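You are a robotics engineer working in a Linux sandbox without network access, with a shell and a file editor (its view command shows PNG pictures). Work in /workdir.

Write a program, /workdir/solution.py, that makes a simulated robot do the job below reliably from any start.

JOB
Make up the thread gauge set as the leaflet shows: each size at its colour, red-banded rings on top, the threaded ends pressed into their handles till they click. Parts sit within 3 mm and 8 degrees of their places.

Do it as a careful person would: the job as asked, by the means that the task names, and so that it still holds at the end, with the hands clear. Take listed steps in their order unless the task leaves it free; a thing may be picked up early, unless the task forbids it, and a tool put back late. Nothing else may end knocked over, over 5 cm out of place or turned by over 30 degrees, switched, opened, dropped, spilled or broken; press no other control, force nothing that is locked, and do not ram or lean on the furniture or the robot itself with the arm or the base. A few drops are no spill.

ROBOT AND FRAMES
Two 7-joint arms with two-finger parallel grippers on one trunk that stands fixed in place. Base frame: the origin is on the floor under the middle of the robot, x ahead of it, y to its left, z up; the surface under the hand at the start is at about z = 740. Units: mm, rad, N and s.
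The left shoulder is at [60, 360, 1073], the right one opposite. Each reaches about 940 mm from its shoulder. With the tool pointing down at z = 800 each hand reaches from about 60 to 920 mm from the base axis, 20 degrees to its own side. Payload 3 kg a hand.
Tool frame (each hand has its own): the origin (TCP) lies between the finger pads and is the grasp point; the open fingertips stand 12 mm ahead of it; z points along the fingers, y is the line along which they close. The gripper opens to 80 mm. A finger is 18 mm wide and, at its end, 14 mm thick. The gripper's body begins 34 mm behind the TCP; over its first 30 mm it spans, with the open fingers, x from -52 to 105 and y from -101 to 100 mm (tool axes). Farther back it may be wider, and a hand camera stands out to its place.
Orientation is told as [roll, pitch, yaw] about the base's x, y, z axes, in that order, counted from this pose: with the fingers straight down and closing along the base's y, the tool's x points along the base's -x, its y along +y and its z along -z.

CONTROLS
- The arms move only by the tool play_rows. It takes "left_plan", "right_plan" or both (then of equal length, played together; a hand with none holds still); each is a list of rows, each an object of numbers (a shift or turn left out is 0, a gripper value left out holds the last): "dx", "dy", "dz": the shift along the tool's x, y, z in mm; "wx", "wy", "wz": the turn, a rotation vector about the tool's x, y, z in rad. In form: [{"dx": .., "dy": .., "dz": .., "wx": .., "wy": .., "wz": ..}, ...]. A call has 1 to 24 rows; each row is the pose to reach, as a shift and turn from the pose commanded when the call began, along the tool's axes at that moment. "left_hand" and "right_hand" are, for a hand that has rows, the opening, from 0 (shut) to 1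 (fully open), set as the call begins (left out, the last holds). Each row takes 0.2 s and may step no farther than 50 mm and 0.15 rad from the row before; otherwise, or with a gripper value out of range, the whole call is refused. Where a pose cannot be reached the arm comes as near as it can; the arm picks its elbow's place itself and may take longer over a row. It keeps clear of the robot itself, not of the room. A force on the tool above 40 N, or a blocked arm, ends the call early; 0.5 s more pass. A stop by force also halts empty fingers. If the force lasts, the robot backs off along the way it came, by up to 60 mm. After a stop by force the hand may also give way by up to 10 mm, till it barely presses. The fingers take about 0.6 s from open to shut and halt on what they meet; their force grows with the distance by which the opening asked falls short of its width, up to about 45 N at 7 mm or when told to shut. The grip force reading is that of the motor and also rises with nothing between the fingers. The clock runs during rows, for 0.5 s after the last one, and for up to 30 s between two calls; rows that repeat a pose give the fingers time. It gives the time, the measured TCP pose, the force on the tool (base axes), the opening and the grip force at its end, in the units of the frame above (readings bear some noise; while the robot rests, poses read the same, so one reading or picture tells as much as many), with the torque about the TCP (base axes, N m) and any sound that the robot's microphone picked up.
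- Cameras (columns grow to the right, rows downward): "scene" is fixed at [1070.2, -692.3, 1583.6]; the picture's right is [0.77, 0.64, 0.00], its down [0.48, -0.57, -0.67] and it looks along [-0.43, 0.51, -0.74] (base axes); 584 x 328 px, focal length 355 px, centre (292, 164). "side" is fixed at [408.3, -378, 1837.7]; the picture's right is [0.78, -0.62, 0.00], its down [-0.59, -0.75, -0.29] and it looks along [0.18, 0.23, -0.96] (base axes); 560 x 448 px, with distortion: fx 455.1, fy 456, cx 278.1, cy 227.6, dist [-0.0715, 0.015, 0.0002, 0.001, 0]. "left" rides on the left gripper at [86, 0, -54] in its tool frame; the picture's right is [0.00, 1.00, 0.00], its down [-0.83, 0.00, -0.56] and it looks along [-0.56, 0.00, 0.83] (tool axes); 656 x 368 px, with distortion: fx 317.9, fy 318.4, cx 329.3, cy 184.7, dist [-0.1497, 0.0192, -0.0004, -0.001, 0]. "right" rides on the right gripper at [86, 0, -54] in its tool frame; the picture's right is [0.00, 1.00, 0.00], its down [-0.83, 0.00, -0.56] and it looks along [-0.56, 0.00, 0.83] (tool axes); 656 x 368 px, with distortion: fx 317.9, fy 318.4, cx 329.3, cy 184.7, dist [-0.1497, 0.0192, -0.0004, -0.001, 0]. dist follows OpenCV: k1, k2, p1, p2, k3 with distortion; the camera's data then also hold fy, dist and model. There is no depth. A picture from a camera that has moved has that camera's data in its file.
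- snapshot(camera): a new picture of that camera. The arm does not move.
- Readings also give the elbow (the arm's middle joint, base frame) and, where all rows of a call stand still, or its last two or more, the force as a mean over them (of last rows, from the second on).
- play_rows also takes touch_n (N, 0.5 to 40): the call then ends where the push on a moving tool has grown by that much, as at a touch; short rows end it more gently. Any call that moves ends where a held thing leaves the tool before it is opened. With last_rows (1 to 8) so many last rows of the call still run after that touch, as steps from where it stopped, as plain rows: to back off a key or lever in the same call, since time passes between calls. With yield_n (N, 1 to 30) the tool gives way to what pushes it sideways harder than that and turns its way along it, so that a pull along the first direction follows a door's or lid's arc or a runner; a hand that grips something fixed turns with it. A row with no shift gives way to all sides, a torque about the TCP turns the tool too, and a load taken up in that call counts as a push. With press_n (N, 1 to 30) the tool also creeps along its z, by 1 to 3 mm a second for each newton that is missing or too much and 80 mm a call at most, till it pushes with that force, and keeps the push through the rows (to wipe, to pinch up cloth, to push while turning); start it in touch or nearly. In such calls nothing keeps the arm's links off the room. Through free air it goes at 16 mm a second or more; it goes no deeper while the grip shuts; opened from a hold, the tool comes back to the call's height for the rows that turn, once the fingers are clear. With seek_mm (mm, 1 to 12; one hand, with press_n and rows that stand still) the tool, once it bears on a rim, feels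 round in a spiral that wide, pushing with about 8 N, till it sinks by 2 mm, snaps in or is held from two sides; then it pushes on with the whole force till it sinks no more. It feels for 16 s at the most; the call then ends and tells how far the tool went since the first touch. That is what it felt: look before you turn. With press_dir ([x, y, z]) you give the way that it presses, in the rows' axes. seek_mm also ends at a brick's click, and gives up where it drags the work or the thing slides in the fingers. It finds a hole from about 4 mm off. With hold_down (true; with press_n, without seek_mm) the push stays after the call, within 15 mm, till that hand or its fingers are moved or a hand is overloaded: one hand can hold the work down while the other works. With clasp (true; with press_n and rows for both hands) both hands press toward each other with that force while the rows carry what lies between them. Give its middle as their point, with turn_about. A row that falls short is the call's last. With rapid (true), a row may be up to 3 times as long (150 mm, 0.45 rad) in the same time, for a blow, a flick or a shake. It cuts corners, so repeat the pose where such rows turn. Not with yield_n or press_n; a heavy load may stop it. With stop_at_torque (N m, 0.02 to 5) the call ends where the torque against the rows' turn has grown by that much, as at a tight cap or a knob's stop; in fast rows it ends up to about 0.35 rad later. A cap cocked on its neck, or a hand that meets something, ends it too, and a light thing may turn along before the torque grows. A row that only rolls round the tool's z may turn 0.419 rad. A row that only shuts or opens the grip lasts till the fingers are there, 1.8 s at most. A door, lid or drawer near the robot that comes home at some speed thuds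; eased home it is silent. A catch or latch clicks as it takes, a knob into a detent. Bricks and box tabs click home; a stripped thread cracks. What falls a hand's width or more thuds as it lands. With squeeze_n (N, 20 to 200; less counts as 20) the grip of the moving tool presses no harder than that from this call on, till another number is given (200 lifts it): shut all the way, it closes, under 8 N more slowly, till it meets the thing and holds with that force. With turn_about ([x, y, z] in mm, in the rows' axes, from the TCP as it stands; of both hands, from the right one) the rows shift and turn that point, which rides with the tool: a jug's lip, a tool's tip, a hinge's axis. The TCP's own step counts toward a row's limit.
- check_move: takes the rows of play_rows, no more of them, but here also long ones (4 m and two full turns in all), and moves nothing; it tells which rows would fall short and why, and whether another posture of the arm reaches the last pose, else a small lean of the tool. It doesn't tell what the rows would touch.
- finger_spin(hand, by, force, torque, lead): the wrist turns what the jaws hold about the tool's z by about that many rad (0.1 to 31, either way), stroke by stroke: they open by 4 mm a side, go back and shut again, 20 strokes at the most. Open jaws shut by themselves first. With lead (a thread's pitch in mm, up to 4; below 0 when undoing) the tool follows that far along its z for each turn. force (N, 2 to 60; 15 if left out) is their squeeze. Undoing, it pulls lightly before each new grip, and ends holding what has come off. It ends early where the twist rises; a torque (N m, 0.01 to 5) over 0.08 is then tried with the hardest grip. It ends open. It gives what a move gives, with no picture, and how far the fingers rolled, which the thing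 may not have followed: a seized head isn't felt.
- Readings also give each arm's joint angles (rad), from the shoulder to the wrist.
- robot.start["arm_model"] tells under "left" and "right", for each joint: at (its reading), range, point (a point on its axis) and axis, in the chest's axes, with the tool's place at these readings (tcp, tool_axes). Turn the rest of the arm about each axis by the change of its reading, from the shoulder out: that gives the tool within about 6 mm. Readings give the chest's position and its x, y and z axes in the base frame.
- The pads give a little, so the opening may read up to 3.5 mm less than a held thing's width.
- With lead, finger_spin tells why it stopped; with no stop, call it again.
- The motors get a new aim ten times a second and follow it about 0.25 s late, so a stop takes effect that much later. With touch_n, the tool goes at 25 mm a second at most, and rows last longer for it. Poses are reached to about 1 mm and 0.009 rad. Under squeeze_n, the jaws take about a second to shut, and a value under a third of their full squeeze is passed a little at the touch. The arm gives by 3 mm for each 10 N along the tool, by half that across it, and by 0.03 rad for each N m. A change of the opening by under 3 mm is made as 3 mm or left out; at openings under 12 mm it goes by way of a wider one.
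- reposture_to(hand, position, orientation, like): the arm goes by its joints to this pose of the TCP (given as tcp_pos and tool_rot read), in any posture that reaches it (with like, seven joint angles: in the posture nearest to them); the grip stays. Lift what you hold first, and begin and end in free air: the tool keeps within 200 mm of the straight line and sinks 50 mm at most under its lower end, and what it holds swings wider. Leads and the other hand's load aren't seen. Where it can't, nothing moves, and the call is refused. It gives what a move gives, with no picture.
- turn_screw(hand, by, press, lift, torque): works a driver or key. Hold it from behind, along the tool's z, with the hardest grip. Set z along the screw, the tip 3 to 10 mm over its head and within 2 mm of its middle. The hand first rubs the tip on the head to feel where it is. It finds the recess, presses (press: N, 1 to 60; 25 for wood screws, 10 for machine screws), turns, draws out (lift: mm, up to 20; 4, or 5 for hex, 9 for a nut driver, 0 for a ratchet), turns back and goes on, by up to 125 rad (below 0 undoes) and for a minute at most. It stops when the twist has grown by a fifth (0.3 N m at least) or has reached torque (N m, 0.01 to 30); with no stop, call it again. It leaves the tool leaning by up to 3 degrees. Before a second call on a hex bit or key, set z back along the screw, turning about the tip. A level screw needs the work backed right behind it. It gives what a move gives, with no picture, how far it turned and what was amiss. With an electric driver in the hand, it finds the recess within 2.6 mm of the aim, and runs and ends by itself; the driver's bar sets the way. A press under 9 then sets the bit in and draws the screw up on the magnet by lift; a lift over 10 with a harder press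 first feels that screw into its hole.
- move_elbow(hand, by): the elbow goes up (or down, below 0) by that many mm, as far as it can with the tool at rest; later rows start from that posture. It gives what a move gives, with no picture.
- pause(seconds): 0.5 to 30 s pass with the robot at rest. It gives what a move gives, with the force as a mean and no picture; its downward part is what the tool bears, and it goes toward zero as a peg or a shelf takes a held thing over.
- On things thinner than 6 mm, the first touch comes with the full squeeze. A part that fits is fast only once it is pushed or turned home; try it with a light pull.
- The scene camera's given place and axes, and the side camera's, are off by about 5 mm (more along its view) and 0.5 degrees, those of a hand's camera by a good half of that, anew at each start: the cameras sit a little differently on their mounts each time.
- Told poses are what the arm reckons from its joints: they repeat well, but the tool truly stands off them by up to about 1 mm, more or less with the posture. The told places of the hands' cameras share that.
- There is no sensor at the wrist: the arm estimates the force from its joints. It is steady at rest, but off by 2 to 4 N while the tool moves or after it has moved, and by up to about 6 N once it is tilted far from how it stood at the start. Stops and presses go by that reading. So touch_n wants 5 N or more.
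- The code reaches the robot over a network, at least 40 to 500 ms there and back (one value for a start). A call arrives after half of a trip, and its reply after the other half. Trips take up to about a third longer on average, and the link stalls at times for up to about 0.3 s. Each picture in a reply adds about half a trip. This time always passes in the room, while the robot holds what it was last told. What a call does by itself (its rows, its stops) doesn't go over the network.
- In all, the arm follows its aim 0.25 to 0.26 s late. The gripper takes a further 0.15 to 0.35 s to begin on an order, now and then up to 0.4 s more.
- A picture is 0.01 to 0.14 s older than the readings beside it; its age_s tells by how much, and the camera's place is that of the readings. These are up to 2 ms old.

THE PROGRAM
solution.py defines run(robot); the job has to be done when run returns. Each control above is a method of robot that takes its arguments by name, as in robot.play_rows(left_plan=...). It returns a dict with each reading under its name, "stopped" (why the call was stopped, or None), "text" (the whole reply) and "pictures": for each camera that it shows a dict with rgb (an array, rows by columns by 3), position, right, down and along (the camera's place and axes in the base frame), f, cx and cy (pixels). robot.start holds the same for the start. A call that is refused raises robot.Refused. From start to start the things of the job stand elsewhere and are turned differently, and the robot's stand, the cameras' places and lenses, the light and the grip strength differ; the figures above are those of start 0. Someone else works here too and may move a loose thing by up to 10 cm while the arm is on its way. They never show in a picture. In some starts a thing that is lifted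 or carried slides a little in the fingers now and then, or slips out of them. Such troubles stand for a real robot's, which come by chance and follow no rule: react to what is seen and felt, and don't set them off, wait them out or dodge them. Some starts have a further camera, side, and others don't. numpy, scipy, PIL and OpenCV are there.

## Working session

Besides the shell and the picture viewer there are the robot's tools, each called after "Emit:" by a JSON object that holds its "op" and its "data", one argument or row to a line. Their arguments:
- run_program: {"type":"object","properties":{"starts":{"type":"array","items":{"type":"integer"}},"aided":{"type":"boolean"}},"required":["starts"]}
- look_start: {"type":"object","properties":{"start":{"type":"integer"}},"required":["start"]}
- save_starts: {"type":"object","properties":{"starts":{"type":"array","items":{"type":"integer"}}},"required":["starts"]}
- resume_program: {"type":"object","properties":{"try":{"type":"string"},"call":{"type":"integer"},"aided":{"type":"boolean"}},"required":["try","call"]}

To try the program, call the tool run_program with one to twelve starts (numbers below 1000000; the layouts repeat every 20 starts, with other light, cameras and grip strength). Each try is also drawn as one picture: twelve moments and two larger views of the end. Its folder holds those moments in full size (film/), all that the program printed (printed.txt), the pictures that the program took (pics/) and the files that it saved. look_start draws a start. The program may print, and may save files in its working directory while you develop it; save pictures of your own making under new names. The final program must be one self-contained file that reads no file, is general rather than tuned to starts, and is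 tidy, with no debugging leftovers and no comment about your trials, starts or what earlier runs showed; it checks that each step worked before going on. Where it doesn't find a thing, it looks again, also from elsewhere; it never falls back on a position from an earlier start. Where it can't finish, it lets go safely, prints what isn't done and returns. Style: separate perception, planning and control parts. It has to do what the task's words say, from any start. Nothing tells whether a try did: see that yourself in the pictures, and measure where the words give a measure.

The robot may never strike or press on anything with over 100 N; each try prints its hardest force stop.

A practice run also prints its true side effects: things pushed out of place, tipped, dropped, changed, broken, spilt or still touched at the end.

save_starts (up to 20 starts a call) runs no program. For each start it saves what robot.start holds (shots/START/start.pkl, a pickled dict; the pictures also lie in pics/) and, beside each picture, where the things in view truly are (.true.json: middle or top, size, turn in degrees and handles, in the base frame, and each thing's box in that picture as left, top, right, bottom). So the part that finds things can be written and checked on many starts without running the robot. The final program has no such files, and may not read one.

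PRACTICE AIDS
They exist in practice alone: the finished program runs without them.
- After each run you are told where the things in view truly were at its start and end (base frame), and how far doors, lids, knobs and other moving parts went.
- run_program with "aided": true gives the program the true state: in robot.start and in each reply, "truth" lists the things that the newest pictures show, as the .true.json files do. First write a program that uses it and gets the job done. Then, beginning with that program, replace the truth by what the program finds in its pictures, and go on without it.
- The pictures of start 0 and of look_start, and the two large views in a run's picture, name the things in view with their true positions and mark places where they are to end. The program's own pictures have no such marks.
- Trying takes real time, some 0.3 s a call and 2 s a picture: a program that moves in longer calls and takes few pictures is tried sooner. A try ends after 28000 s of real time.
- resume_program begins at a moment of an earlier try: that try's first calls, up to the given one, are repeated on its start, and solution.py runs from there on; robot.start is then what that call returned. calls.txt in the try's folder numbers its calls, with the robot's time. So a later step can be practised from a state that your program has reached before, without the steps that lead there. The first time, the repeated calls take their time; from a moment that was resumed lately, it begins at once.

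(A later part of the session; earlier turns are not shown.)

```bash
cd /workdir && wc -l src/*.py && cat build.sh
```

```text
    15 src/00_head.py
   103 src/10_geometry.py
    83 src/12_solids.py
   141 src/14_models.py
    20 src/19_colour.py
    89 src/20_view.py
   149 src/24_fit.py
   104 src/25_gleam.py
   258 src/26_search.py
   189 src/28_scene.py
    72 src/40_chain.py
    76 src/42_terrain.py
    99 src/44_grasps.py
   195 src/46_planner.py
   122 src/60_arm.py
   239 src/70_hands.py
   210 src/80_job.py
  2164 total
#!/bin/bash
cd /workdir; python3 - "$@" <<'P'
import glob,sys
s='\n\n'.join(open(f).read().strip('\n')+'\n' for f in sorted(glob.glob('src/*.py')))
open('dev/sol.py','w').write(s)
if len(sys.argv)>1:
    extra='' if sys.argv[1]=='final' else '\n\n'+open(sys.argv[1]).read()
    open('solution.py','w').write(s+extra)
P
```

```bash
cd /workdir && cat src/80_job.py
```

```text
# ======================================================================================
# The job
# ======================================================================================

class Job:
    """Puts the parts in place stage by stage, and does over what didn't work."""

    MOST_SETBACKS = 10
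    YAWS = (0.0, 0.8, -0.8)
    OVERVIEWS = ((420, 0.25), (520, 0.15), (340, 0.4))
    SWEEPS = (((-140, 190), (-140, 430), (0, 430), (120, 420), (120, 190), (0, 190)),
              ((-200, 180), (-190, 350), (-150, 520), (40, 520), (190, 480), (170, 310), (170, 170), (60, 290), (-60, 290), (-40, 160)))

    def __init__(self, robot):
        self.rig, self.scene = Rig(robot), Scene()
        self.hands = Hands(self.rig, self.scene)
        self.calibrated = False

    # ---- finding things

    def survey(self):
        """Finds the stand and all loose parts, looking again from elsewhere for those that don't show."""
        scene = self.scene
        for x, pitch in self.OVERVIEWS:
            views = self.hands.overview(x, pitch)
            if stand := find_stand(views):
                scene.move_stand(stand)
                break
        if scene.stand is None:
            return
        scene.leaflet = scene.leaflet or find_leaflet(views, scene.stand)
        for spots, pitch in zip(self.SWEEPS, (0.3, 0.5)):
            views += self.hands.sweep(spots, pitch)
            if not self.calibrated:
                self.calibrate(views)
            scene.refit_stand(views[2:])
            scene.survey(views)
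            if all(part.pose for part in scene.parts):
                break

    def calibrate(self, views):
        for arm in self.rig.arms:
            own = [view for view in views if view.arm is arm]
            greys = np.array([view.finger_colour() for view in own])
            arm.balance = np.median(greys[:, 1:2] / greys, 0).astype(np.float32)
            stand, arm.mount = calibrate(self.scene.fixture(), own[1:])
            self.scene.move_stand(stand)
            for view in own:
                view.place(arm.mount)
        self.calibrated = True

    def seek(self, part):
        """Looks for a part around where it last was, from two sides."""
        centre = np.r_[part.last_seen[:2], MAT_Z + 15]
        views = [self.hands.look_at(centre, 260, yaw + 0.25 * (part.setbacks % 3 - 1)) for yaw in self.YAWS[1:]]
        self.scene.refit_stand(views)
        self.scene.search(views, [part], centre, np.array([180, 180]))

    def confirm(self, part, turn=0):
        """Whether a close look shows a part where it is thought to be."""
        if part.pose is None:
            return False
        yaw = self.YAWS[(part.setbacks + turn) % len(self.YAWS)]
        return self.scene.review(part, self.hands.look_at(part.pose.pos, yaw=yaw))

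    def locate(self, part):
        """Makes sure of where a part is. If it has gone, seeks it nearby and then everywhere."""
        if self.confirm(part):
            return
        if part.last_seen is not None:
            self.seek(part)
            if self.confirm(part, 1):
                return
        self.survey()
        if not (self.confirm(part) or self.confirm(part, 2)):
            part.false_places += [part.pose.pos] if part.pose else []
            raise Setback("it wasn't found")

    def sits_well(self, part):
        """Whether a look from one of three sides shows a part in its seat."""
        return any(self.confirm(part, turn) and self.scene.is_seated(part) for turn in range(3))

    # ---- moving a part

    def choose(self, part, to_seat):
        """The best plan that the robot expects to reach."""
        plans = left = Mover(self.scene, part).plans(self.rig.arms, to_seat)
        if not plans:
            raise NoRoom("there is no room to take it")
        for _ in range(15):
            plan = left[0]
            self.hands.park(self.rig.other(plan.arm))
            take, put = part.pose * plan.grasp, plan.target * plan.grasp
            if self.rig.reaches(plan.arm, [take.shifted(60 * UP), take, take.shifted(80 * UP), put.shifted(60 * UP), put]):
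                return plan
            if not (left := [other for other in left if not other.resembles(plan)]):
                break
        return plans[0]

    def take(self, part, to_seat=True):
        """Picks up a part that has just been located, planning anew if a last look shows it elsewhere."""
        doubted = None
        for attempt in range(4):
            plan, planned = self.choose(part, to_seat), part.pose
            if self.hands.approach(part, plan) or (doubted and np.linalg.norm(doubted.pos - planned.pos) < 4):
                off = offset(part.pose, planned)
                if attempt > 1 or (np.linalg.norm(off[:3]) < 3 and np.linalg.norm(off[3:]) < 0.12):
                    return self.hands.pick(part, plan)
            else:
                doubted = planned
                self.locate(part)
        raise Setback("its pose stayed uncertain")

    def bring_to_seat(self, part):
        """Takes a part to its seat, by way of a free spot if no grasp leads there at once."""
        for _ in range(4):
            self.take(part)
            if self.hands.hold.plan.to_seat:
                return self.hands.insert()
            self.hands.lay_down([self.hands.hold.plan.target])
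            self.locate(part)
        raise Setback("no grasp leads to its seat")

    def make_room(self, part):
        """Sets one of a part's neighbours aside."""
        if near := self.scene.neighbours(part, 130):
            other = near[part.setbacks % len(near)]
            self.locate(other)
            self.take(other, to_seat=False)
            self.hands.lay_down([self.hands.hold.plan.target])

    def put_in_place(self, part):
        self.rig.clicked = False
        self.locate(part)
        if not self.scene.is_seated(part):
            try:
                self.bring_to_seat(part)
            except NoRoom:
                self.make_room(part)
                raise
        if part.kind == "end":
            if not self.rig.clicked and not self.sits_well(part):
                raise Setback("it doesn't stand in its handle")
            self.hands.press_home(part)
        if not self.sits_well(part):
            raise Setback("it doesn't sit right")
        part.placed, part.views = True, []

    # ---- the order of the work

    def next_part(self):
        """The part to do next: of the earliest stage, and lying ones first, as they need room at the stand."""
        def can_go_on(part):
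            below = {"no-go ring": "go ring", "end": "handle"}.get(part.kind)
            return part.setbacks < self.MOST_SETBACKS and (below is None or self.scene.part(below, part.index).placed)

        def rank(part):
            on_stand = part.pose is not None and (np.abs(self.scene.stand.local(part.pose.pos)[:2]) < STAND_HALF).all()
            stands, stage = part.pose is None or is_upright(part.pose), KINDS.index(part.kind)
            return stage, not on_stand, part.setbacks // 2, stands, part.index * (-1) ** stage

        return min(filter(can_go_on, self.scene.loose_parts()), key=rank, default=None)

    def recover(self, part):
        """Empties the hand after a setback and takes a fresh look: at the part, or now and then at everything."""
        part.setbacks += 1
        try:
            self.hands.lay_down()
        except Setback as setback:
            print(f"{part.name}: {setback}.")
        if part.setbacks % 3 == 0:
            return self.survey()
        for one in self.scene.loose_parts():
            if one.last_seen is not None and (one is part or one.pose is None and one.setbacks < self.MOST_SETBACKS):
                self.seek(one)

    def inspect(self):
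        """Looks the set over; parts that have left their seats count as loose again."""
        for part in self.scene.parts[len(SIZES):]:
            if part.placed and not self.sits_well(part):
                print(f"{part.name}: it has left its seat.")
                part.placed, part.setbacks = False, part.setbacks + 1

    def work(self):
        while self.next_part():
            while part := self.next_part():
                try:
                    self.put_in_place(part)
                except Setback as setback:
                    print(f"{part.name}: {setback}.")
                    self.recover(part)
            self.inspect()

    def run(self):
        self.survey()
        if self.scene.stand is None:
            print("Not done: the stand wasn't found.")
            return
        try:
            self.work()
        finally:
            self.hands.lay_down()
            for arm in self.rig.arms:
                self.hands.park(arm)
            left = [part.name for part in self.scene.loose_parts()]
            print("Not done: " + ", ".join(left) + "." if left else "The set is made up.")


def run(robot):
    Job(robot).run()
```

```bash
cd /workdir && cat src/70_hands.py
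```

```text
# ======================================================================================
# Control: looking, picking, putting and pressing
# ======================================================================================

class Setback(Exception):
    """A step didn't work out."""


class NoRoom(Setback):
    """No grasp fits between a part and what is around it."""


@dataclass
class Hold:
    """A part between the fingers: the plan for it, the tool's pose in the part's frame, and the width felt."""

    part: Part
    plan: Transfer
    grasp: Pose
    width: float


class Hands:
    """The steps that the job is made of. Each checks its own outcome."""

    TOUCH = 8.0

    def __init__(self, rig, scene):
        self.rig, self.scene, self.hold = rig, scene, None

    # ---- getting about

    def travel(self, arm, goal, gap=None, load=NO_LOAD, terrain=None):
        terrain = terrain or Terrain(self.scene)
        for _ in range(3):
            waypoints = flight(arm, terrain, goal, max(arm.gap, gap or 0), load)
            if gap is not None and not arm.is_at(waypoints[0]):
                self.rig.move(arm, waypoints[0])
            if self.rig.move(arm, *waypoints, gap=gap):
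                return True
            if self.rig.stopped:
                break
            self.rig.raise_elbow(arm)
        return False

    def park(self, arm):
        spot = Pose(np.array([380, 470 * arm.chain.sign, 1060.0]), TOOL_DOWN)
        if not arm.is_at(spot, 20, 0.3):
            self.travel(arm, spot, 80)
            self.rig.raise_elbow(arm)

    def look_at(self, point, distance=190, yaw=0.0):
        """A picture of a point from the hand on its side."""
        arm, terrain = self.rig.arms[int(self.scene.stand.local(point)[1] < 0)], Terrain(self.scene)
        self.park(self.rig.other(arm))
        for goal in viewpoints(arm, terrain, point, distance, yaw=yaw)[:3]:
            if self.travel(arm, goal, 80, terrain=terrain):
                break
        self.rig.raise_elbow(arm)
        return self.rig.look(arm)

    def overview(self, x, pitch):
        """One picture of the whole table from each hand."""
        routes = {}
        for arm in self.rig.arms:
            raised = Pose(np.r_[arm.pose.pos[:2], max(arm.pose.pos[2], 1060)], arm.pose.rot)
            routes[arm] = arm.route([raised, Pose(np.array([x, 200 * arm.chain.sign, 1150.0]), oriented([0, pitch, 0], 0))], rest=1)
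        self.rig.play(routes, 80)
        return [self.rig.look(arm) for arm in self.rig.arms]

    def sweep(self, spots, pitch):
        """Pictures of spots in the stand's frame, by the left hand, and of their mirror images, by the right."""
        terrain, views = Terrain(self.scene), []
        for x, y in spots:
            routes = {}
            for arm in self.rig.arms:
                goals = viewpoints(arm, terrain, self.scene.stand.world((x, y * arm.chain.sign, MAT_Z)), 270, pitch)
                if goals:
                    routes[arm] = arm.route(flight(arm, terrain, goals[0], 80), rest=1)
            if routes:
                self.rig.play(routes, 80)
            views += [self.rig.look(arm) for arm in routes]
        return views

    def lower(self, arm, goal, step=10):
        """Goes down to a pose, slowly at the last and feeling for contact, and tells how far above it the tool stays."""
        for force in (self.TOUCH, self.TOUCH + 3):
            stages = [goal.shifted(lift * UP) for lift in (4.5, 3, 1.5) if lift < arm.pose.pos[2] - goal.pos[2]]
            self.rig.play({arm: arm.route([*stages, goal], step)}, touch_n=force)
            if arm.pose.pos[2] - goal.pos[2] < 1.2 or self.rig.slipped:
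                break
        return arm.pose.pos[2] - goal.pos[2]

    def withdraw(self, arm):
        self.rig.move(arm, hover_over(Terrain(self.scene), arm.pose, arm.gap, 35), step=25)

    # ---- picking

    def approach(self, part, plan):
        """Hovers over the grasp and looks once more. False if the part doesn't show there."""
        arm, terrain = plan.arm, Terrain(self.scene)
        self.park(self.rig.other(arm))
        if not self.travel(arm, hover_over(terrain, part.pose * plan.grasp, plan.opening, 40), plan.opening, terrain=terrain):
            part.failed_grasps.append(plan.grasp)
            raise Setback("the arm didn't get above it")
        return self.scene.review(part, self.rig.look(arm))

    def pick(self, part, plan):
        """Takes the part from the hover and lifts it."""
        arm, goal = plan.arm, part.pose * plan.grasp
        self.rig.slipped = self.rig.clicked = False
        self.rig.move(arm, Pose(np.r_[goal.pos[:2], arm.pose.pos[2] - 8], goal.rot))
        short = self.lower(arm, goal)
        if short > 3.5:
            part.failed_grasps.append(plan.grasp)
            self.withdraw(arm)
            raise Setback("the fingers met something on the way down")
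        self.rig.grip(arm, 0)
        self.check_width(part, plan)
        strayed = plan.grasp.local(part.pose.local(arm.pose.pos)) * [1, 0, 1] * (short < 1.2)
        self.hold = Hold(part, plan, Pose(plan.grasp.world(strayed), plan.grasp.rot), arm.gap)
        part.squared, part.clicked = plan.width == part.width, False
        self.rig.move(arm, arm.pose.shifted(24 * UP), step=8)
        part.forget()
        self.check_hold()

    def check_width(self, part, plan):
        """Lets go again unless the fingers have shut on something as wide as the part."""
        arm = plan.arm
        felt = arm.gap + 1.3 * (part.kind == "end")
        if -2.5 < felt - plan.width < 1.3:
            return
        self.rig.grip(arm, plan.opening)
        self.withdraw(arm)
        across_end = part.kind == "end" and plan.width <= part.width
        if not (across_end and self.scene.take_for_other_size(part, felt / plan.width)):
            part.failed_grasps.append(plan.grasp)
        raise Setback(f"the fingers shut on {felt:.0f} mm instead of {plan.width:.0f} mm")

    def check_hold(self):
        hold, arm = self.hold, self.hold.plan.arm
        if self.rig.slipped or arm.gap < 0.8 * hold.width - 1:
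            hold.part.last_seen, self.hold = np.r_[arm.pose.pos[:2], MAT_Z], None
            self.rig.move(arm, arm.pose.shifted(70 * UP), step=25)
            raise Setback("it slipped out of the fingers")

    # ---- putting

    def carry(self, target, least):
        """Brings the held part above a target."""
        hold, terrain = self.hold, Terrain(self.scene)
        load = hold.grasp.local(np.concatenate([piece.skin(5) for piece in hold.part.pieces if piece.high - piece.low > 1]))
        load = np.r_[load, load + 8 * unit(-UP @ (target * hold.grasp).rot)]
        arrived = self.travel(hold.plan.arm, hover_over(terrain, target * hold.grasp, hold.width, least, load), load=load, terrain=terrain)
        self.check_hold()
        return arrived

    def release(self):
        hold, arm, self.hold = self.hold, self.hold.plan.arm, None
        hold.part.put(arm.pose * hold.grasp.inverse())
        self.rig.grip(arm, hold.width + 2 * RELEASE_PLAY + 1)
        self.withdraw(arm)

    def set_down(self, targets):
        """Lays the held part on the first of some free spots that the arm gets to, or else right below the hand."""
        arm = self.hold.plan.arm
        target = next((target for target in targets if self.carry(target, 20)), None)
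        goal = target * self.hold.grasp if target else Pose(np.r_[arm.pose.pos[:2], TABLE_Z], arm.pose.rot)
        if self.lower(arm, goal) > 2.5:
            self.rig.press(arm, 7)
        self.release()

    def lay_down(self, first=()):
        """Sets the held part aside, if there is one."""
        if self.hold:
            self.set_down([*first, *places_to_lay(self.scene, self.hold.part, self.hold.plan)[:3]])

    def sight_in(self):
        """Sees from the hover how the part is held and where its seat is, and gives the tool's pose for seating it."""
        hold, scene = self.hold, self.scene
        part, arm = hold.part, hold.plan.arm
        view, spin = self.rig.look(arm), scene.seat_of(part).rot.T @ hold.plan.target.rot
        hold.grasp = held_as(part, hold.grasp, view)
        carried = [part.body(arm.pose * hold.grasp.inverse())]
        scene.refit_stand([view], carried)
        if part.kind == "end":
            scene.refit(scene.part("handle", part.index), view, carried, thorough=False)
        seat = scene.seat_of(part)
        return Pose(seat.pos, seat.rot @ spin) * hold.grasp

    def insert(self):
        """Lowers the held part onto its peg or into its hole, and lets go."""
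        part, plan = self.hold.part, self.hold.plan
        arm, entry = plan.arm, part.entry()

        def is_in(share):
            self.check_hold()
            return arm.pose.pos[2] - goal.pos[2] < share * entry or (part.kind == "end" and self.rig.clicked)

        for _ in range(2):
            if not self.carry(plan.target, entry + 15):
                break
            goal = self.sight_in()
            above = goal.shifted((entry + 5) * UP)
            self.rig.move(arm, above)
            if not arm.is_at(above, 0.4, 0.006):
                self.rig.move(arm, above)
            self.rig.move(arm, goal, step=4, touch_n=self.TOUCH)
            if not is_in(0.12):
                self.rig.press(arm, 9)
            if not is_in(0.6):
                self.rig.press(arm, 10, seek_mm=6)
            if is_in(0.6):
                return self.release()
            self.rig.move(arm, arm.pose.shifted(15 * UP), step=8)
        part.failed_grasps.append(plan.grasp)
        raise Setback("it didn't go in")

    def press_home(self, end):
        """Presses an end that stands in its handle with the shut fingers, till it clicks."""
        top = self.scene.seat_of(end).pos + (end.length / 2 - UNPRESSED) * UP
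        terrain, side = Terrain(self.scene, end), int(self.scene.stand.local(top)[1] < 0)
        for arm in self.rig.arms[side], self.rig.arms[1 - side]:
            home = pressing_pose(arm, terrain, top)
            self.park(self.rig.other(arm))
            if home and self.travel(arm, home.shifted(22 * UP), 0):
                break
        else:
            raise Setback("no hand got above it")
        self.rig.move(arm, home, step=4, touch_n=self.TOUCH)
        for force in (20, 28, 30):
            self.rig.press(arm, force, 8)
            if self.rig.clicked or arm.pose.pos[2] < home.pos[2] - 4:
                break
        proud = arm.pose.pos[2] - home.pos[2]
        end.clicked |= self.rig.clicked
        self.rig.move(arm, home.shifted(35 * UP), step=12)
        if not -4 < proud < (3 if end.clicked else 1.5):
            raise Setback("it didn't click home")
```

```bash
cd /workdir && cat src/00_head.py src/10_geometry.py src/12_solids.py src/14_models.py src/19_colour.py src/20_view.py
```

```text
"""Makes up the thread gauge set in the leaflet's order: go rings, no-go rings, handles, ends.

Perception fits models of the stand and the parts to the hand cameras' pictures.
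Planning picks views, grasps and placings that the arm reaches and that keep clear of the rest.
Control moves the arms, feels for contact, and checks each step before the next one.
Units are mm, rad and N, in the base frame unless a name says otherwise.
"""

from dataclasses import dataclass, replace

import cv2
import numpy as np
from scipy import ndimage
from scipy.optimize import linear_sum_assignment
from scipy.spatial.transform import Rotation
# ======================================================================================
# Geometry
# ======================================================================================

UP = np.array([0.0, 0.0, 1.0])
TOOL_DOWN = np.diag([-1.0, 1.0, -1.0])


def unit(v):
    v = np.asarray(v, float)
    return v / (np.linalg.norm(v, axis=-1, keepdims=True) + 1e-12)


def turn(rotvec):
    """Rotation matrices of rotation vectors."""
    rotvec = np.asarray(rotvec, float)
    return Rotation.from_rotvec(rotvec.reshape(-1, 3)).as_matrix().reshape(rotvec.shape + (3,))


def rotvec_of(rot):
    return Rotation.from_matrix(rot.reshape(-1, 3, 3)).as_rotvec().reshape(rot.shape[:-1])


def turn_z(angle):
    return turn(np.asarray(angle, float)[..., None] * UP)


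def heading(angle):
    """Level unit vectors at these azimuths."""
    angle = np.asarray(angle, float)
    return np.stack([np.cos(angle), np.sin(angle), np.zeros_like(angle)], -1)


def wrap(angle, period=2 * np.pi):
    return (angle + period / 2) % period - period / 2


def swing(a, b):
    """Rotation vectors of the shortest turns from the directions a to b."""
    axis = np.cross(a, b)
    angle = np.arctan2(np.linalg.norm(axis, axis=-1), np.sum(a * b, -1))
    return unit(axis) * angle[..., None]


def frame(z, x):
    """Rotation matrices with this z axis and an x axis as near to x as can be."""
    z, x = np.broadcast_arrays(unit(z), np.asarray(x, float))
    y = unit(np.cross(z, x))
    return np.stack([np.cross(y, z), y, z], -1)


def apply(rot, v):
    return np.einsum("...ij,...j->...i", rot, v)


def lean_and_yaw(rot):
    """Splits tool orientations into a yaw of the tool pointing down, followed by a lean."""
    lean = swing(-UP, rot[..., 2])
    flat = turn(-lean) @ rot @ TOOL_DOWN
    return lean, np.arctan2(flat[..., 1, 0], flat[..., 0, 0])


def oriented(lean, yaw):
    return turn(lean) @ turn_z(yaw) @ TOOL_DOWN


@dataclass(eq=False)
class Pose:
    """A position and an orientation, or arrays of them."""

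    pos: np.ndarray
    rot: np.ndarray

    def world(self, points):
        return np.asarray(points, float) @ self.rot.T + self.pos

    def local(self, points):
        return (np.asarray(points, float) - self.pos) @ self.rot

    def shifted(self, shift):
        return Pose(self.pos + shift, self.rot)

    def __mul__(self, other):
        return Pose(self.pos + apply(self.rot, other.pos), self.rot @ other.rot)

    def __getitem__(self, index):
        return Pose(self.pos[index], self.rot[index])

    def inverse(self):
        return Pose(-self.pos @ self.rot, self.rot.T)


def stacked(poses):
    return Pose(np.array([pose.pos for pose in poses]), np.array([pose.rot for pose in poses]))


def combinations(*choices):
    """Arrays that together run through all combinations of the choices."""
    return [grid.ravel() for grid in np.meshgrid(*choices, indexing="ij")]


def tilt_of(pose):
    return np.arccos(np.clip(pose.rot[..., 2, 2], -1, 1))
class Prism:
    """A convex piece of one colour, upright in its body's frame."""

    def __init__(self, corners, low, high, colour):
        self.corners, self.low, self.high, self.colour = np.array(corners, float), low, high, colour
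        self.sides = np.roll(self.corners, -1, 0) - self.corners
        outward = unit(self.sides[:, ::-1] * [1, -1])
        self.normals = np.r_[np.c_[outward, np.zeros(len(outward))], [UP, -UP]]
        self.offsets = np.r_[(outward * self.corners).sum(1), high, -low]

    def depth(self, eye, rays):
        """How far along each ray the piece is met (inf where it is missed)."""
        rate = rays @ self.normals.T + 1e-12
        cross = (self.offsets - eye @ self.normals.T) / rate
        enter = np.where(rate < 0, cross, 0).max(1)
        return np.where(enter < np.where(rate > 0, cross, np.inf).min(1), enter, np.inf)

    def clearance(self, points):
        """About how far the points lie outside the piece."""
        return (points @ self.normals.T - self.offsets).max(-1)

    def vertices(self):
        return np.array([(x, y, z) for x, y in self.corners for z in (self.low, self.high)])

    def rim(self, spacing):
        """Points round the cross-section, and the way along it at each."""
        counts = np.ceil(np.linalg.norm(self.sides, axis=1) / spacing).astype(int)
        side = np.repeat(np.arange(len(counts)), counts)
        share = np.concatenate([(np.arange(count) + 0.5) / count for count in counts])
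        return self.corners[side] + share[:, None] * self.sides[side], unit(self.sides[side])

    def skin(self, spacing):
        """Points all over the piece's faces."""
        rim = np.r_[self.corners, self.rim(spacing)[0]]
        heights = np.linspace(self.low, self.high, int(np.ceil((self.high - self.low) / spacing)) + 1)
        flat = np.transpose(combinations(*map(np.arange, self.corners.min(0) + spacing / 2, self.corners.max(0), [spacing] * 2)))
        flat = flat[(flat @ self.normals[:-2, :2].T < self.offsets[:-2]).all(1)]
        layers = [(rim, z) for z in heights] + [(flat, self.low), (flat, self.high)]
        return np.concatenate([np.c_[points, np.full(len(points), z)] for points, z in layers])

    def edges(self, eye, spacing):
        """Points on the rims and on the flanks' outline as seen from eye, and their tangents."""
        flat, along = self.rim(spacing)
        levels = (self.low, self.high) if self.high - self.low > 0.5 else (self.high,)
        points = [np.c_[flat, np.full(len(flat), z)] for z in levels]
        tangents = [np.c_[along, np.zeros(len(flat))]] * len(levels)
        facing = self.normals[:-2] @ eye > self.offsets[:-2]
        count = int((self.high - self.low) / spacing + 0.5)
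        heights = self.low + (self.high - self.low) * (np.arange(count) + 0.5) / max(count, 1)
        for corner in self.corners[facing != np.roll(facing, 1)]:
            points.append(np.c_[np.tile(corner, (count, 1)), heights])
            tangents.append(np.tile(UP, (count, 1)))
        return np.concatenate(points), np.concatenate(tangents)


def column(width, low, high, colour, sides=None, at=(0, 0)):
    """A regular prism, this wide across its flats; round unless its sides are counted."""
    sides = sides or 4 * max(4, round(width / 5))
    corners = heading((np.arange(sides) + 0.5) * 2 * np.pi / sides)[:, :2]
    return Prism(corners * width / 2 / np.cos(np.pi / sides) + at, low, high, colour)


def slab(xs, ys, low, high, colour):
    (x0, x1), (y0, y1) = sorted(xs), sorted(ys)
    return Prism([(x0, y0), (x1, y0), (x1, y1), (x0, y1)], low, high, colour)


@dataclass
class Body:
    pieces: list
    pose: Pose

    def cast(self, eye, rays):
        """The depth and the colour of what each ray meets first."""
        eye, rays = self.pose.local(eye), rays @ self.pose.rot
        depths = np.array([piece.depth(eye, rays) for piece in self.pieces])
        depth = depths.min(0)
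        colours = np.array([piece.colour for piece in self.pieces])[depths.argmin(0)]
        return depth, np.where(np.isfinite(depth), colours, ANY)

    def clearance(self, points):
        points = self.pose.local(points)
        return np.min([piece.clearance(points) for piece in self.pieces], 0)
# ======================================================================================
# What the things look like
# ======================================================================================

YELLOW, GREEN, BLUE, PURPLE, RED, DARK, ORANGE, STEEL, DULL, ANY = range(10)
SIZES = (12, 16, 20, 24)
KINDS = ("go ring", "no-go ring", "handle", "end")

TABLE_Z, MAT_Z, BLOCK_Z, STAND_Z = 740.0, 752.0, 769.0, 778.0
MAT_HALF, STAND_HALF = np.array([130.0, 400.0]), np.array([66.5, 146.0])
COLUMN_Y = (113.2, 50.0, -21.1, -99.2)
PATCH_X, PEG_X, HOLE_X = -57.8, -18.0, 42.0
HOLE_DEPTH, SHANK_LENGTH, SOCKET_DEPTH, UNPRESSED, BLOCK_FLOOR_Z = 15.0, 14.0, 15.0, 4.5, 753.5
LEAFLET_WIDTH, LEAFLET_LENGTH, LEAFLET_LEAN = 420.0, 305.0, np.radians(28)
HANDLE_BLOCKS = ((95, 275), (95, 205), (95, -275), (95, -205))
END_BLOCKS = ((45, 365), (-40, 365), (45, -365), (-40, -365))


def peg_height(index):
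    return 22.0 + 3 * index


def face(width, z, colour, layer, **options):
    """A mark on a top face; later layers cover earlier ones."""
    return column(width, z, z + 0.02 * layer, colour, **options)


def stand_pieces():
    pieces = [slab((-66.5, 66.5), (-146, 146), MAT_Z, STAND_Z, DULL)]
    for i, (size, y) in enumerate(zip(SIZES, COLUMN_Y)):
        pieces += [slab((PATCH_X - 6, PATCH_X + 6), (y - 18, y + 18), STAND_Z, STAND_Z + 0.02, i),
                   face(size + 1.2, STAND_Z, DARK, 1, at=(HOLE_X, y)),
                   column(0.8 * size, STAND_Z, STAND_Z + peg_height(i), DULL, at=(PEG_X, y))]
    return pieces


def mat_pieces():
    pieces = [slab(MAT_HALF[0] * np.array([-1, 1]), MAT_HALF[1] * np.array([-1, 1]), TABLE_Z, MAT_Z, DULL)]
    for size, handle_at, end_at in zip(SIZES, HANDLE_BLOCKS, END_BLOCKS):
        for at, hole, width in ((handle_at, size + 0.8, size + 16.6), (end_at, 0.56 * size + 0.9, 0.56 * size + 18.9)):
            pieces += [column(width, MAT_Z, BLOCK_Z, DULL, 4, at), face(hole, BLOCK_Z, DARK, 1, at=at)]
    for x in (-1, 1):
        for y in (-1, 1):
            pieces += [slab((67 * x, 73 * x), (127 * y, 153 * y), MAT_Z, MAT_Z + 10, DULL),
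                       slab((48 * x, 73 * x), (147 * y, 153 * y), MAT_Z, MAT_Z + 10, DULL)]
    return pieces


def leaflet_body(foot):
    """The leaflet's panel, leaning back from the middle of its front edge."""
    panel = slab((0, 4), (-LEAFLET_WIDTH / 2 - 3, LEAFLET_WIDTH / 2 + 3), 0, LEAFLET_LENGTH, DULL)
    return Body([panel], foot * Pose(np.array([0, 0, 4.0]), turn([0, LEAFLET_LEAN, 0])))


class Part:
    """One of the sixteen parts. Its frame has the origin in its middle and z upward as it is to sit."""

    def __init__(self, kind, index):
        self.kind, self.index, self.size = kind, index, SIZES[index]
        self.name = f"M{self.size} {kind}"
        self.pose, self.views, self.last_seen = None, [], None
        self.placed = self.squared = self.clicked = False
        self.failed_grasps, self.false_places, self.setbacks = [], [], 0
        if kind == "handle":
            self.width, self.length, self.stem = self.size + 5.0, 75.0, self.size - 1.0
        elif kind == "end":
            self.width, self.length, self.stem = float(self.size), 33 + self.size / 2, 0.56 * self.size
        else:
            self.width = (37.0, 44.0, 52.3, 57.3)[index]
            self.length = 14.0 + 2 * index if kind == "go ring" else 11.0 + index
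        self.is_ring = kind.endswith("ring")
        self.pieces = self.shape()

    def shape(self):
        top, size, shank = self.length / 2, self.size, 0.56 * self.size
        if self.kind == "handle":
            return [column(size - 1, -top, 15 - top, STEEL), column(self.width, 15 - top, 19 - top, RED),
                    column(self.width, 19 - top, top, self.index, 6), face(shank + 1, top, DARK, 1)]
        if self.kind == "end":
            return [column(shank, -top, SHANK_LENGTH - top, STEEL), column(0.94 * size, SHANK_LENGTH - top, top - 2, STEEL),
                    column(0.86 * size, top - 2, top, STEEL), face(0.88 * size - 2.8, top, self.index, 1)]
        faces = [(self.width, STEEL)] if self.kind == "go ring" else [(self.width, RED), (self.width - 5.2, STEEL)]
        faces += [(0.84 * size + 8.3, self.index), (max(0.84 * size + 1.1, 12.2), DARK)]
        return [column(self.width, -top, top, DULL)] + [face(w, top, c, n + 1) for n, (w, c) in enumerate(faces)]

    def body(self, pose=None):
        return Body(self.pieces, pose or self.pose)

    def put(self, pose, views=()):
        """Notes its pose and the views that show it there."""
        self.pose, self.views, self.last_seen = pose, list(views), pose.pos

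    def forget(self):
        self.pose, self.views = None, []

    def distrust(self, tools):
        """A cost for tool poses, in the part's frame, that are like grasps which have failed."""
        costs = np.zeros(len(tools.pos))
        for failed in self.failed_grasps:
            apart = np.linalg.norm(rotvec_of(tools.rot @ failed.rot.T), axis=1) / 0.3 + np.linalg.norm(tools.pos - failed.pos, axis=1) / 12
            costs += 3 * np.exp(-apart ** 2)
        return costs

    def entry(self):
        """How far it goes down from first meeting its peg or hole until the hand leaves it."""
        if self.is_ring:
            return STAND_Z + peg_height(self.index) - (self.seat()[2] - self.length / 2)
        return HOLE_DEPTH if self.kind == "handle" else SOCKET_DEPTH - UNPRESSED

    def seat(self):
        """Where its middle is to be, in the stand's frame."""
        if self.is_ring:
            x, bottom = PEG_X, STAND_Z + (0 if self.kind == "go ring" else Part("go ring", self.index).length)
        else:
            x, bottom = HOLE_X, STAND_Z - HOLE_DEPTH + (0 if self.kind == "handle" else 75 - SOCKET_DEPTH)
        return np.array([x, COLUMN_Y[self.index], bottom + self.length / 2])


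FINGER = [Prism([(0, 11.5), (0, -6), (15.5, -6), (15, 11.5)], -9.3, 9.3, DULL),
          Prism([(3, -6), (12, -36), (29, -36), (27, -22), (15.5, -6)], -10.5, 10.5, DULL)]

PALM = [slab((-22, 22), (-101, 101), -56, -34, DULL), slab((-33, 33), (-101, 101), -100, -56, DULL),
        slab((-52, -20), (-16, 16), -76, -42, DULL), slab((70, 105), (-16, 16), -80, -45, DULL),
        slab((20, 105), (-16, 16), -105, -62, DULL), column(100, -115, -100, DULL),
        column(180, -160, -115, DULL, 12), column(140, -270, -160, DULL, 8)]
CAMERA = Pose(np.array([86.0, 0, -54]), frame([-0.56, 0, 0.83], [0, 1, 0]))


def fingertip_drop(tilt):
    """How far below the TCP the fingers reach when the tool is tilted about their closing line."""
    return 11.5 * np.cos(tilt) + 9.3 * np.abs(np.sin(tilt)) + 0.6


def finger_frames(tool, gap):
    """For each finger: x outward from its pad, y along the tool's z, z across."""
    return {s: tool * Pose(np.array([0, s * gap / 2, 0]), np.array([[0, 0, s], [s, 0, 0], [0, 1.0, 0]])) for s in (-1, 1)}


def pad_face(side):
    """The black face of a finger's pad that the hand's camera sees."""
    return [slab((0, 9.6), (-5.6, 9.45), 9 * side - 0.01, 9 * side + 0.01, DARK)]
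# ======================================================================================
# Perception: colours
# ======================================================================================

# For each colour: its hue in degrees, how narrow it is, and the strengths at which it begins and is certain.
HUES = {YELLOW: (84, 2.5, 0.17, 0.36), GREEN: (168, 0.6, 0.05, 0.16), BLUE: (-113, 1.0, 0.17, 0.36),
        PURPLE: (-48, 1.0, 0.03, 0.12), RED: (35, 2.0, 0.10, 0.26), ORANGE: (58, 0.6, 0.42, 0.68)}


def tint(rgb, colour):
    """How much white-balanced pixels have of a colour: below 0 none of it, above 1 certainly that."""
    red, green, blue = np.moveaxis(np.log(rgb + np.float32(10)), -1, 0)
    if colour == DARK:
        return (np.log(100) - (red + green + blue) / 3) / 0.6
    a, b = 0.7071 * (red - green), 0.4082 * (red + green - 2 * blue)
    if colour == STEEL:
        return (0.17 - np.hypot(a, b)) / 0.11
    hue, narrow, begins, certain = HUES[colour]
    cos, sin = np.cos(np.radians(hue)), np.sin(np.radians(hue))
    return (a * cos + b * sin - narrow * np.abs(b * cos - a * sin) - begins) / (certain - begins)
# ======================================================================================
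# Perception: pictures
# ======================================================================================

def told_camera(picture):
    left, _, right = np.linalg.svd(np.c_[picture["right"], picture["down"], picture["along"]])
    return Pose(np.array(picture["position"], float), left @ right)


class View:
    """A hand camera's picture, freed of distortion and of its colour cast."""

    SIZE = (820, 480)

    def __init__(self, picture, arm):
        self.arm, self.tool = arm, arm.pose
        frames = finger_frames(arm.pose, arm.gap)
        self.fingers = [Body(FINGER, pose) for pose in frames.values()]
        self.pads = [Body(pad_face(side), pose) for side, pose in frames.items()]
        self.focal, self.centre = picture["f"], np.array(self.SIZE) / 2
        lens = np.array([[picture["f"], 0, picture["cx"] - 0.5], [0, picture.get("fy", picture["f"]), picture["cy"] - 0.5], [0, 0, 1]])
        self.lens = np.array([[self.focal, 0, self.centre[0]], [0, self.focal, self.centre[1]], [0, 0, 1]])
        maps = cv2.initUndistortRectifyMap(lens, np.array(picture.get("dist", np.zeros(5)), float), None,
                                           self.lens, self.SIZE, cv2.CV_32FC1)
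        self.rgb = cv2.remap(cv2.GaussianBlur(picture["rgb"], (0, 0), 0.6), *maps, cv2.INTER_CUBIC,
                             borderMode=cv2.BORDER_REPLICATE)
        self.valid = cv2.remap(np.ones(picture["rgb"].shape[:2], np.uint8), *maps, cv2.INTER_NEAREST)
        self.valid = cv2.erode(self.valid, np.ones((7, 7)), borderValue=0)
        self.cached_layers = self.cached_sheen = None
        self.place(arm.mount)

    def place(self, mount):
        self.camera = self.tool * mount
        self.eye = self.camera.pos

    def project(self, points):
        seen = self.camera.local(points)
        return self.focal * seen[..., :2] / np.maximum(seen[..., 2:], 1.0) + self.centre

    def rays(self, pixels):
        pixels = np.asarray(pixels, float)
        flat = np.concatenate([(pixels - self.centre) / self.focal, np.ones_like(pixels[..., :1])], -1)
        return unit(flat @ self.camera.rot.T)

    def shows(self, points):
        x, y = np.clip(self.project(points), 0, np.array(self.SIZE) - 1).astype(int).T
        return self.valid[y, x].T > 0

    def colours(self, pixels):
        found = cv2.remap(self.rgb, pixels.astype(np.float32), None, cv2.INTER_LINEAR)
        return found * self.arm.balance

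    def layers(self):
        """For each pixel its share in the parts' colours, and lastly whether it shows the room at all."""
        if self.cached_layers is None:
            room = self.valid.copy()
            for finger in self.fingers:
                for piece in finger.pieces:
                    hull = cv2.convexHull(self.project(finger.pose.world(piece.vertices())).astype(np.int32))
                    cv2.fillConvexPoly(room, hull, 0)
            rgb = self.rgb * self.arm.balance
            shares = [np.clip(tint(rgb, colour), 0, 1) * room for colour in range(STEEL + 1)]
            self.cached_layers = (255 * np.dstack(shares + [room])).astype(np.uint8)
        return self.cached_layers

    def sheen(self):
        """For each pixel how grey it is, how light it is, and its grain: the strength and doubled angle of its edge."""
        if self.cached_sheen is None:
            rgb = self.rgb * self.arm.balance
            logs = np.log(rgb + 10)
            light = logs.mean(-1)
            steel = np.clip(0.65 * tint(rgb, STEEL) + 0.4, 0, 1) * np.clip((light - 3.9) / 0.4, 0, 1)
            vivid = cv2.GaussianBlur(3 * logs - 2 * light[..., None], (0, 0), 0.7)
            grain = ((cv2.Sobel(vivid, -1, 1, 0) + 1j * cv2.Sobel(vivid, -1, 0, 1)) ** 2).mean(-1) / 64
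            grain /= np.abs(grain) + 0.05 * np.sqrt(np.abs(grain)) + 1e-4
            grain = cv2.GaussianBlur(np.dstack([grain.real, grain.imag]).astype(np.float32), (0, 0), 0.8)
            self.cached_sheen = (255 * np.clip(np.dstack([steel, (light - 3.3) / 2.3, grain / 2 + 0.5]), 0, 1)).astype(np.uint8)
        return self.cached_sheen

    def plan(self, image, origin, across, down, size):
        """One of the view's images as it falls on a plane, with a pixel for each step across and down."""
        warp = self.lens @ self.camera.rot.T @ np.c_[across, down, origin - self.eye]
        return cv2.warpPerspective(image, warp, size, flags=cv2.INTER_LINEAR | cv2.WARP_INVERSE_MAP)

    def finger_colour(self):
        """The colour of the fingers' grey stems, as the camera renders it."""
        spots = np.mgrid[4:14:1.0, -18:-13:1.0, 9:10].reshape(3, -1).T
        points = np.concatenate([pad.pose.world(spots * [1, 1, np.sign(pad.pieces[0].low)]) for pad in self.pads])
        return np.median(cv2.remap(self.rgb, self.project(points)[None].astype(np.float32), None, cv2.INTER_LINEAR)[0], 0)
```

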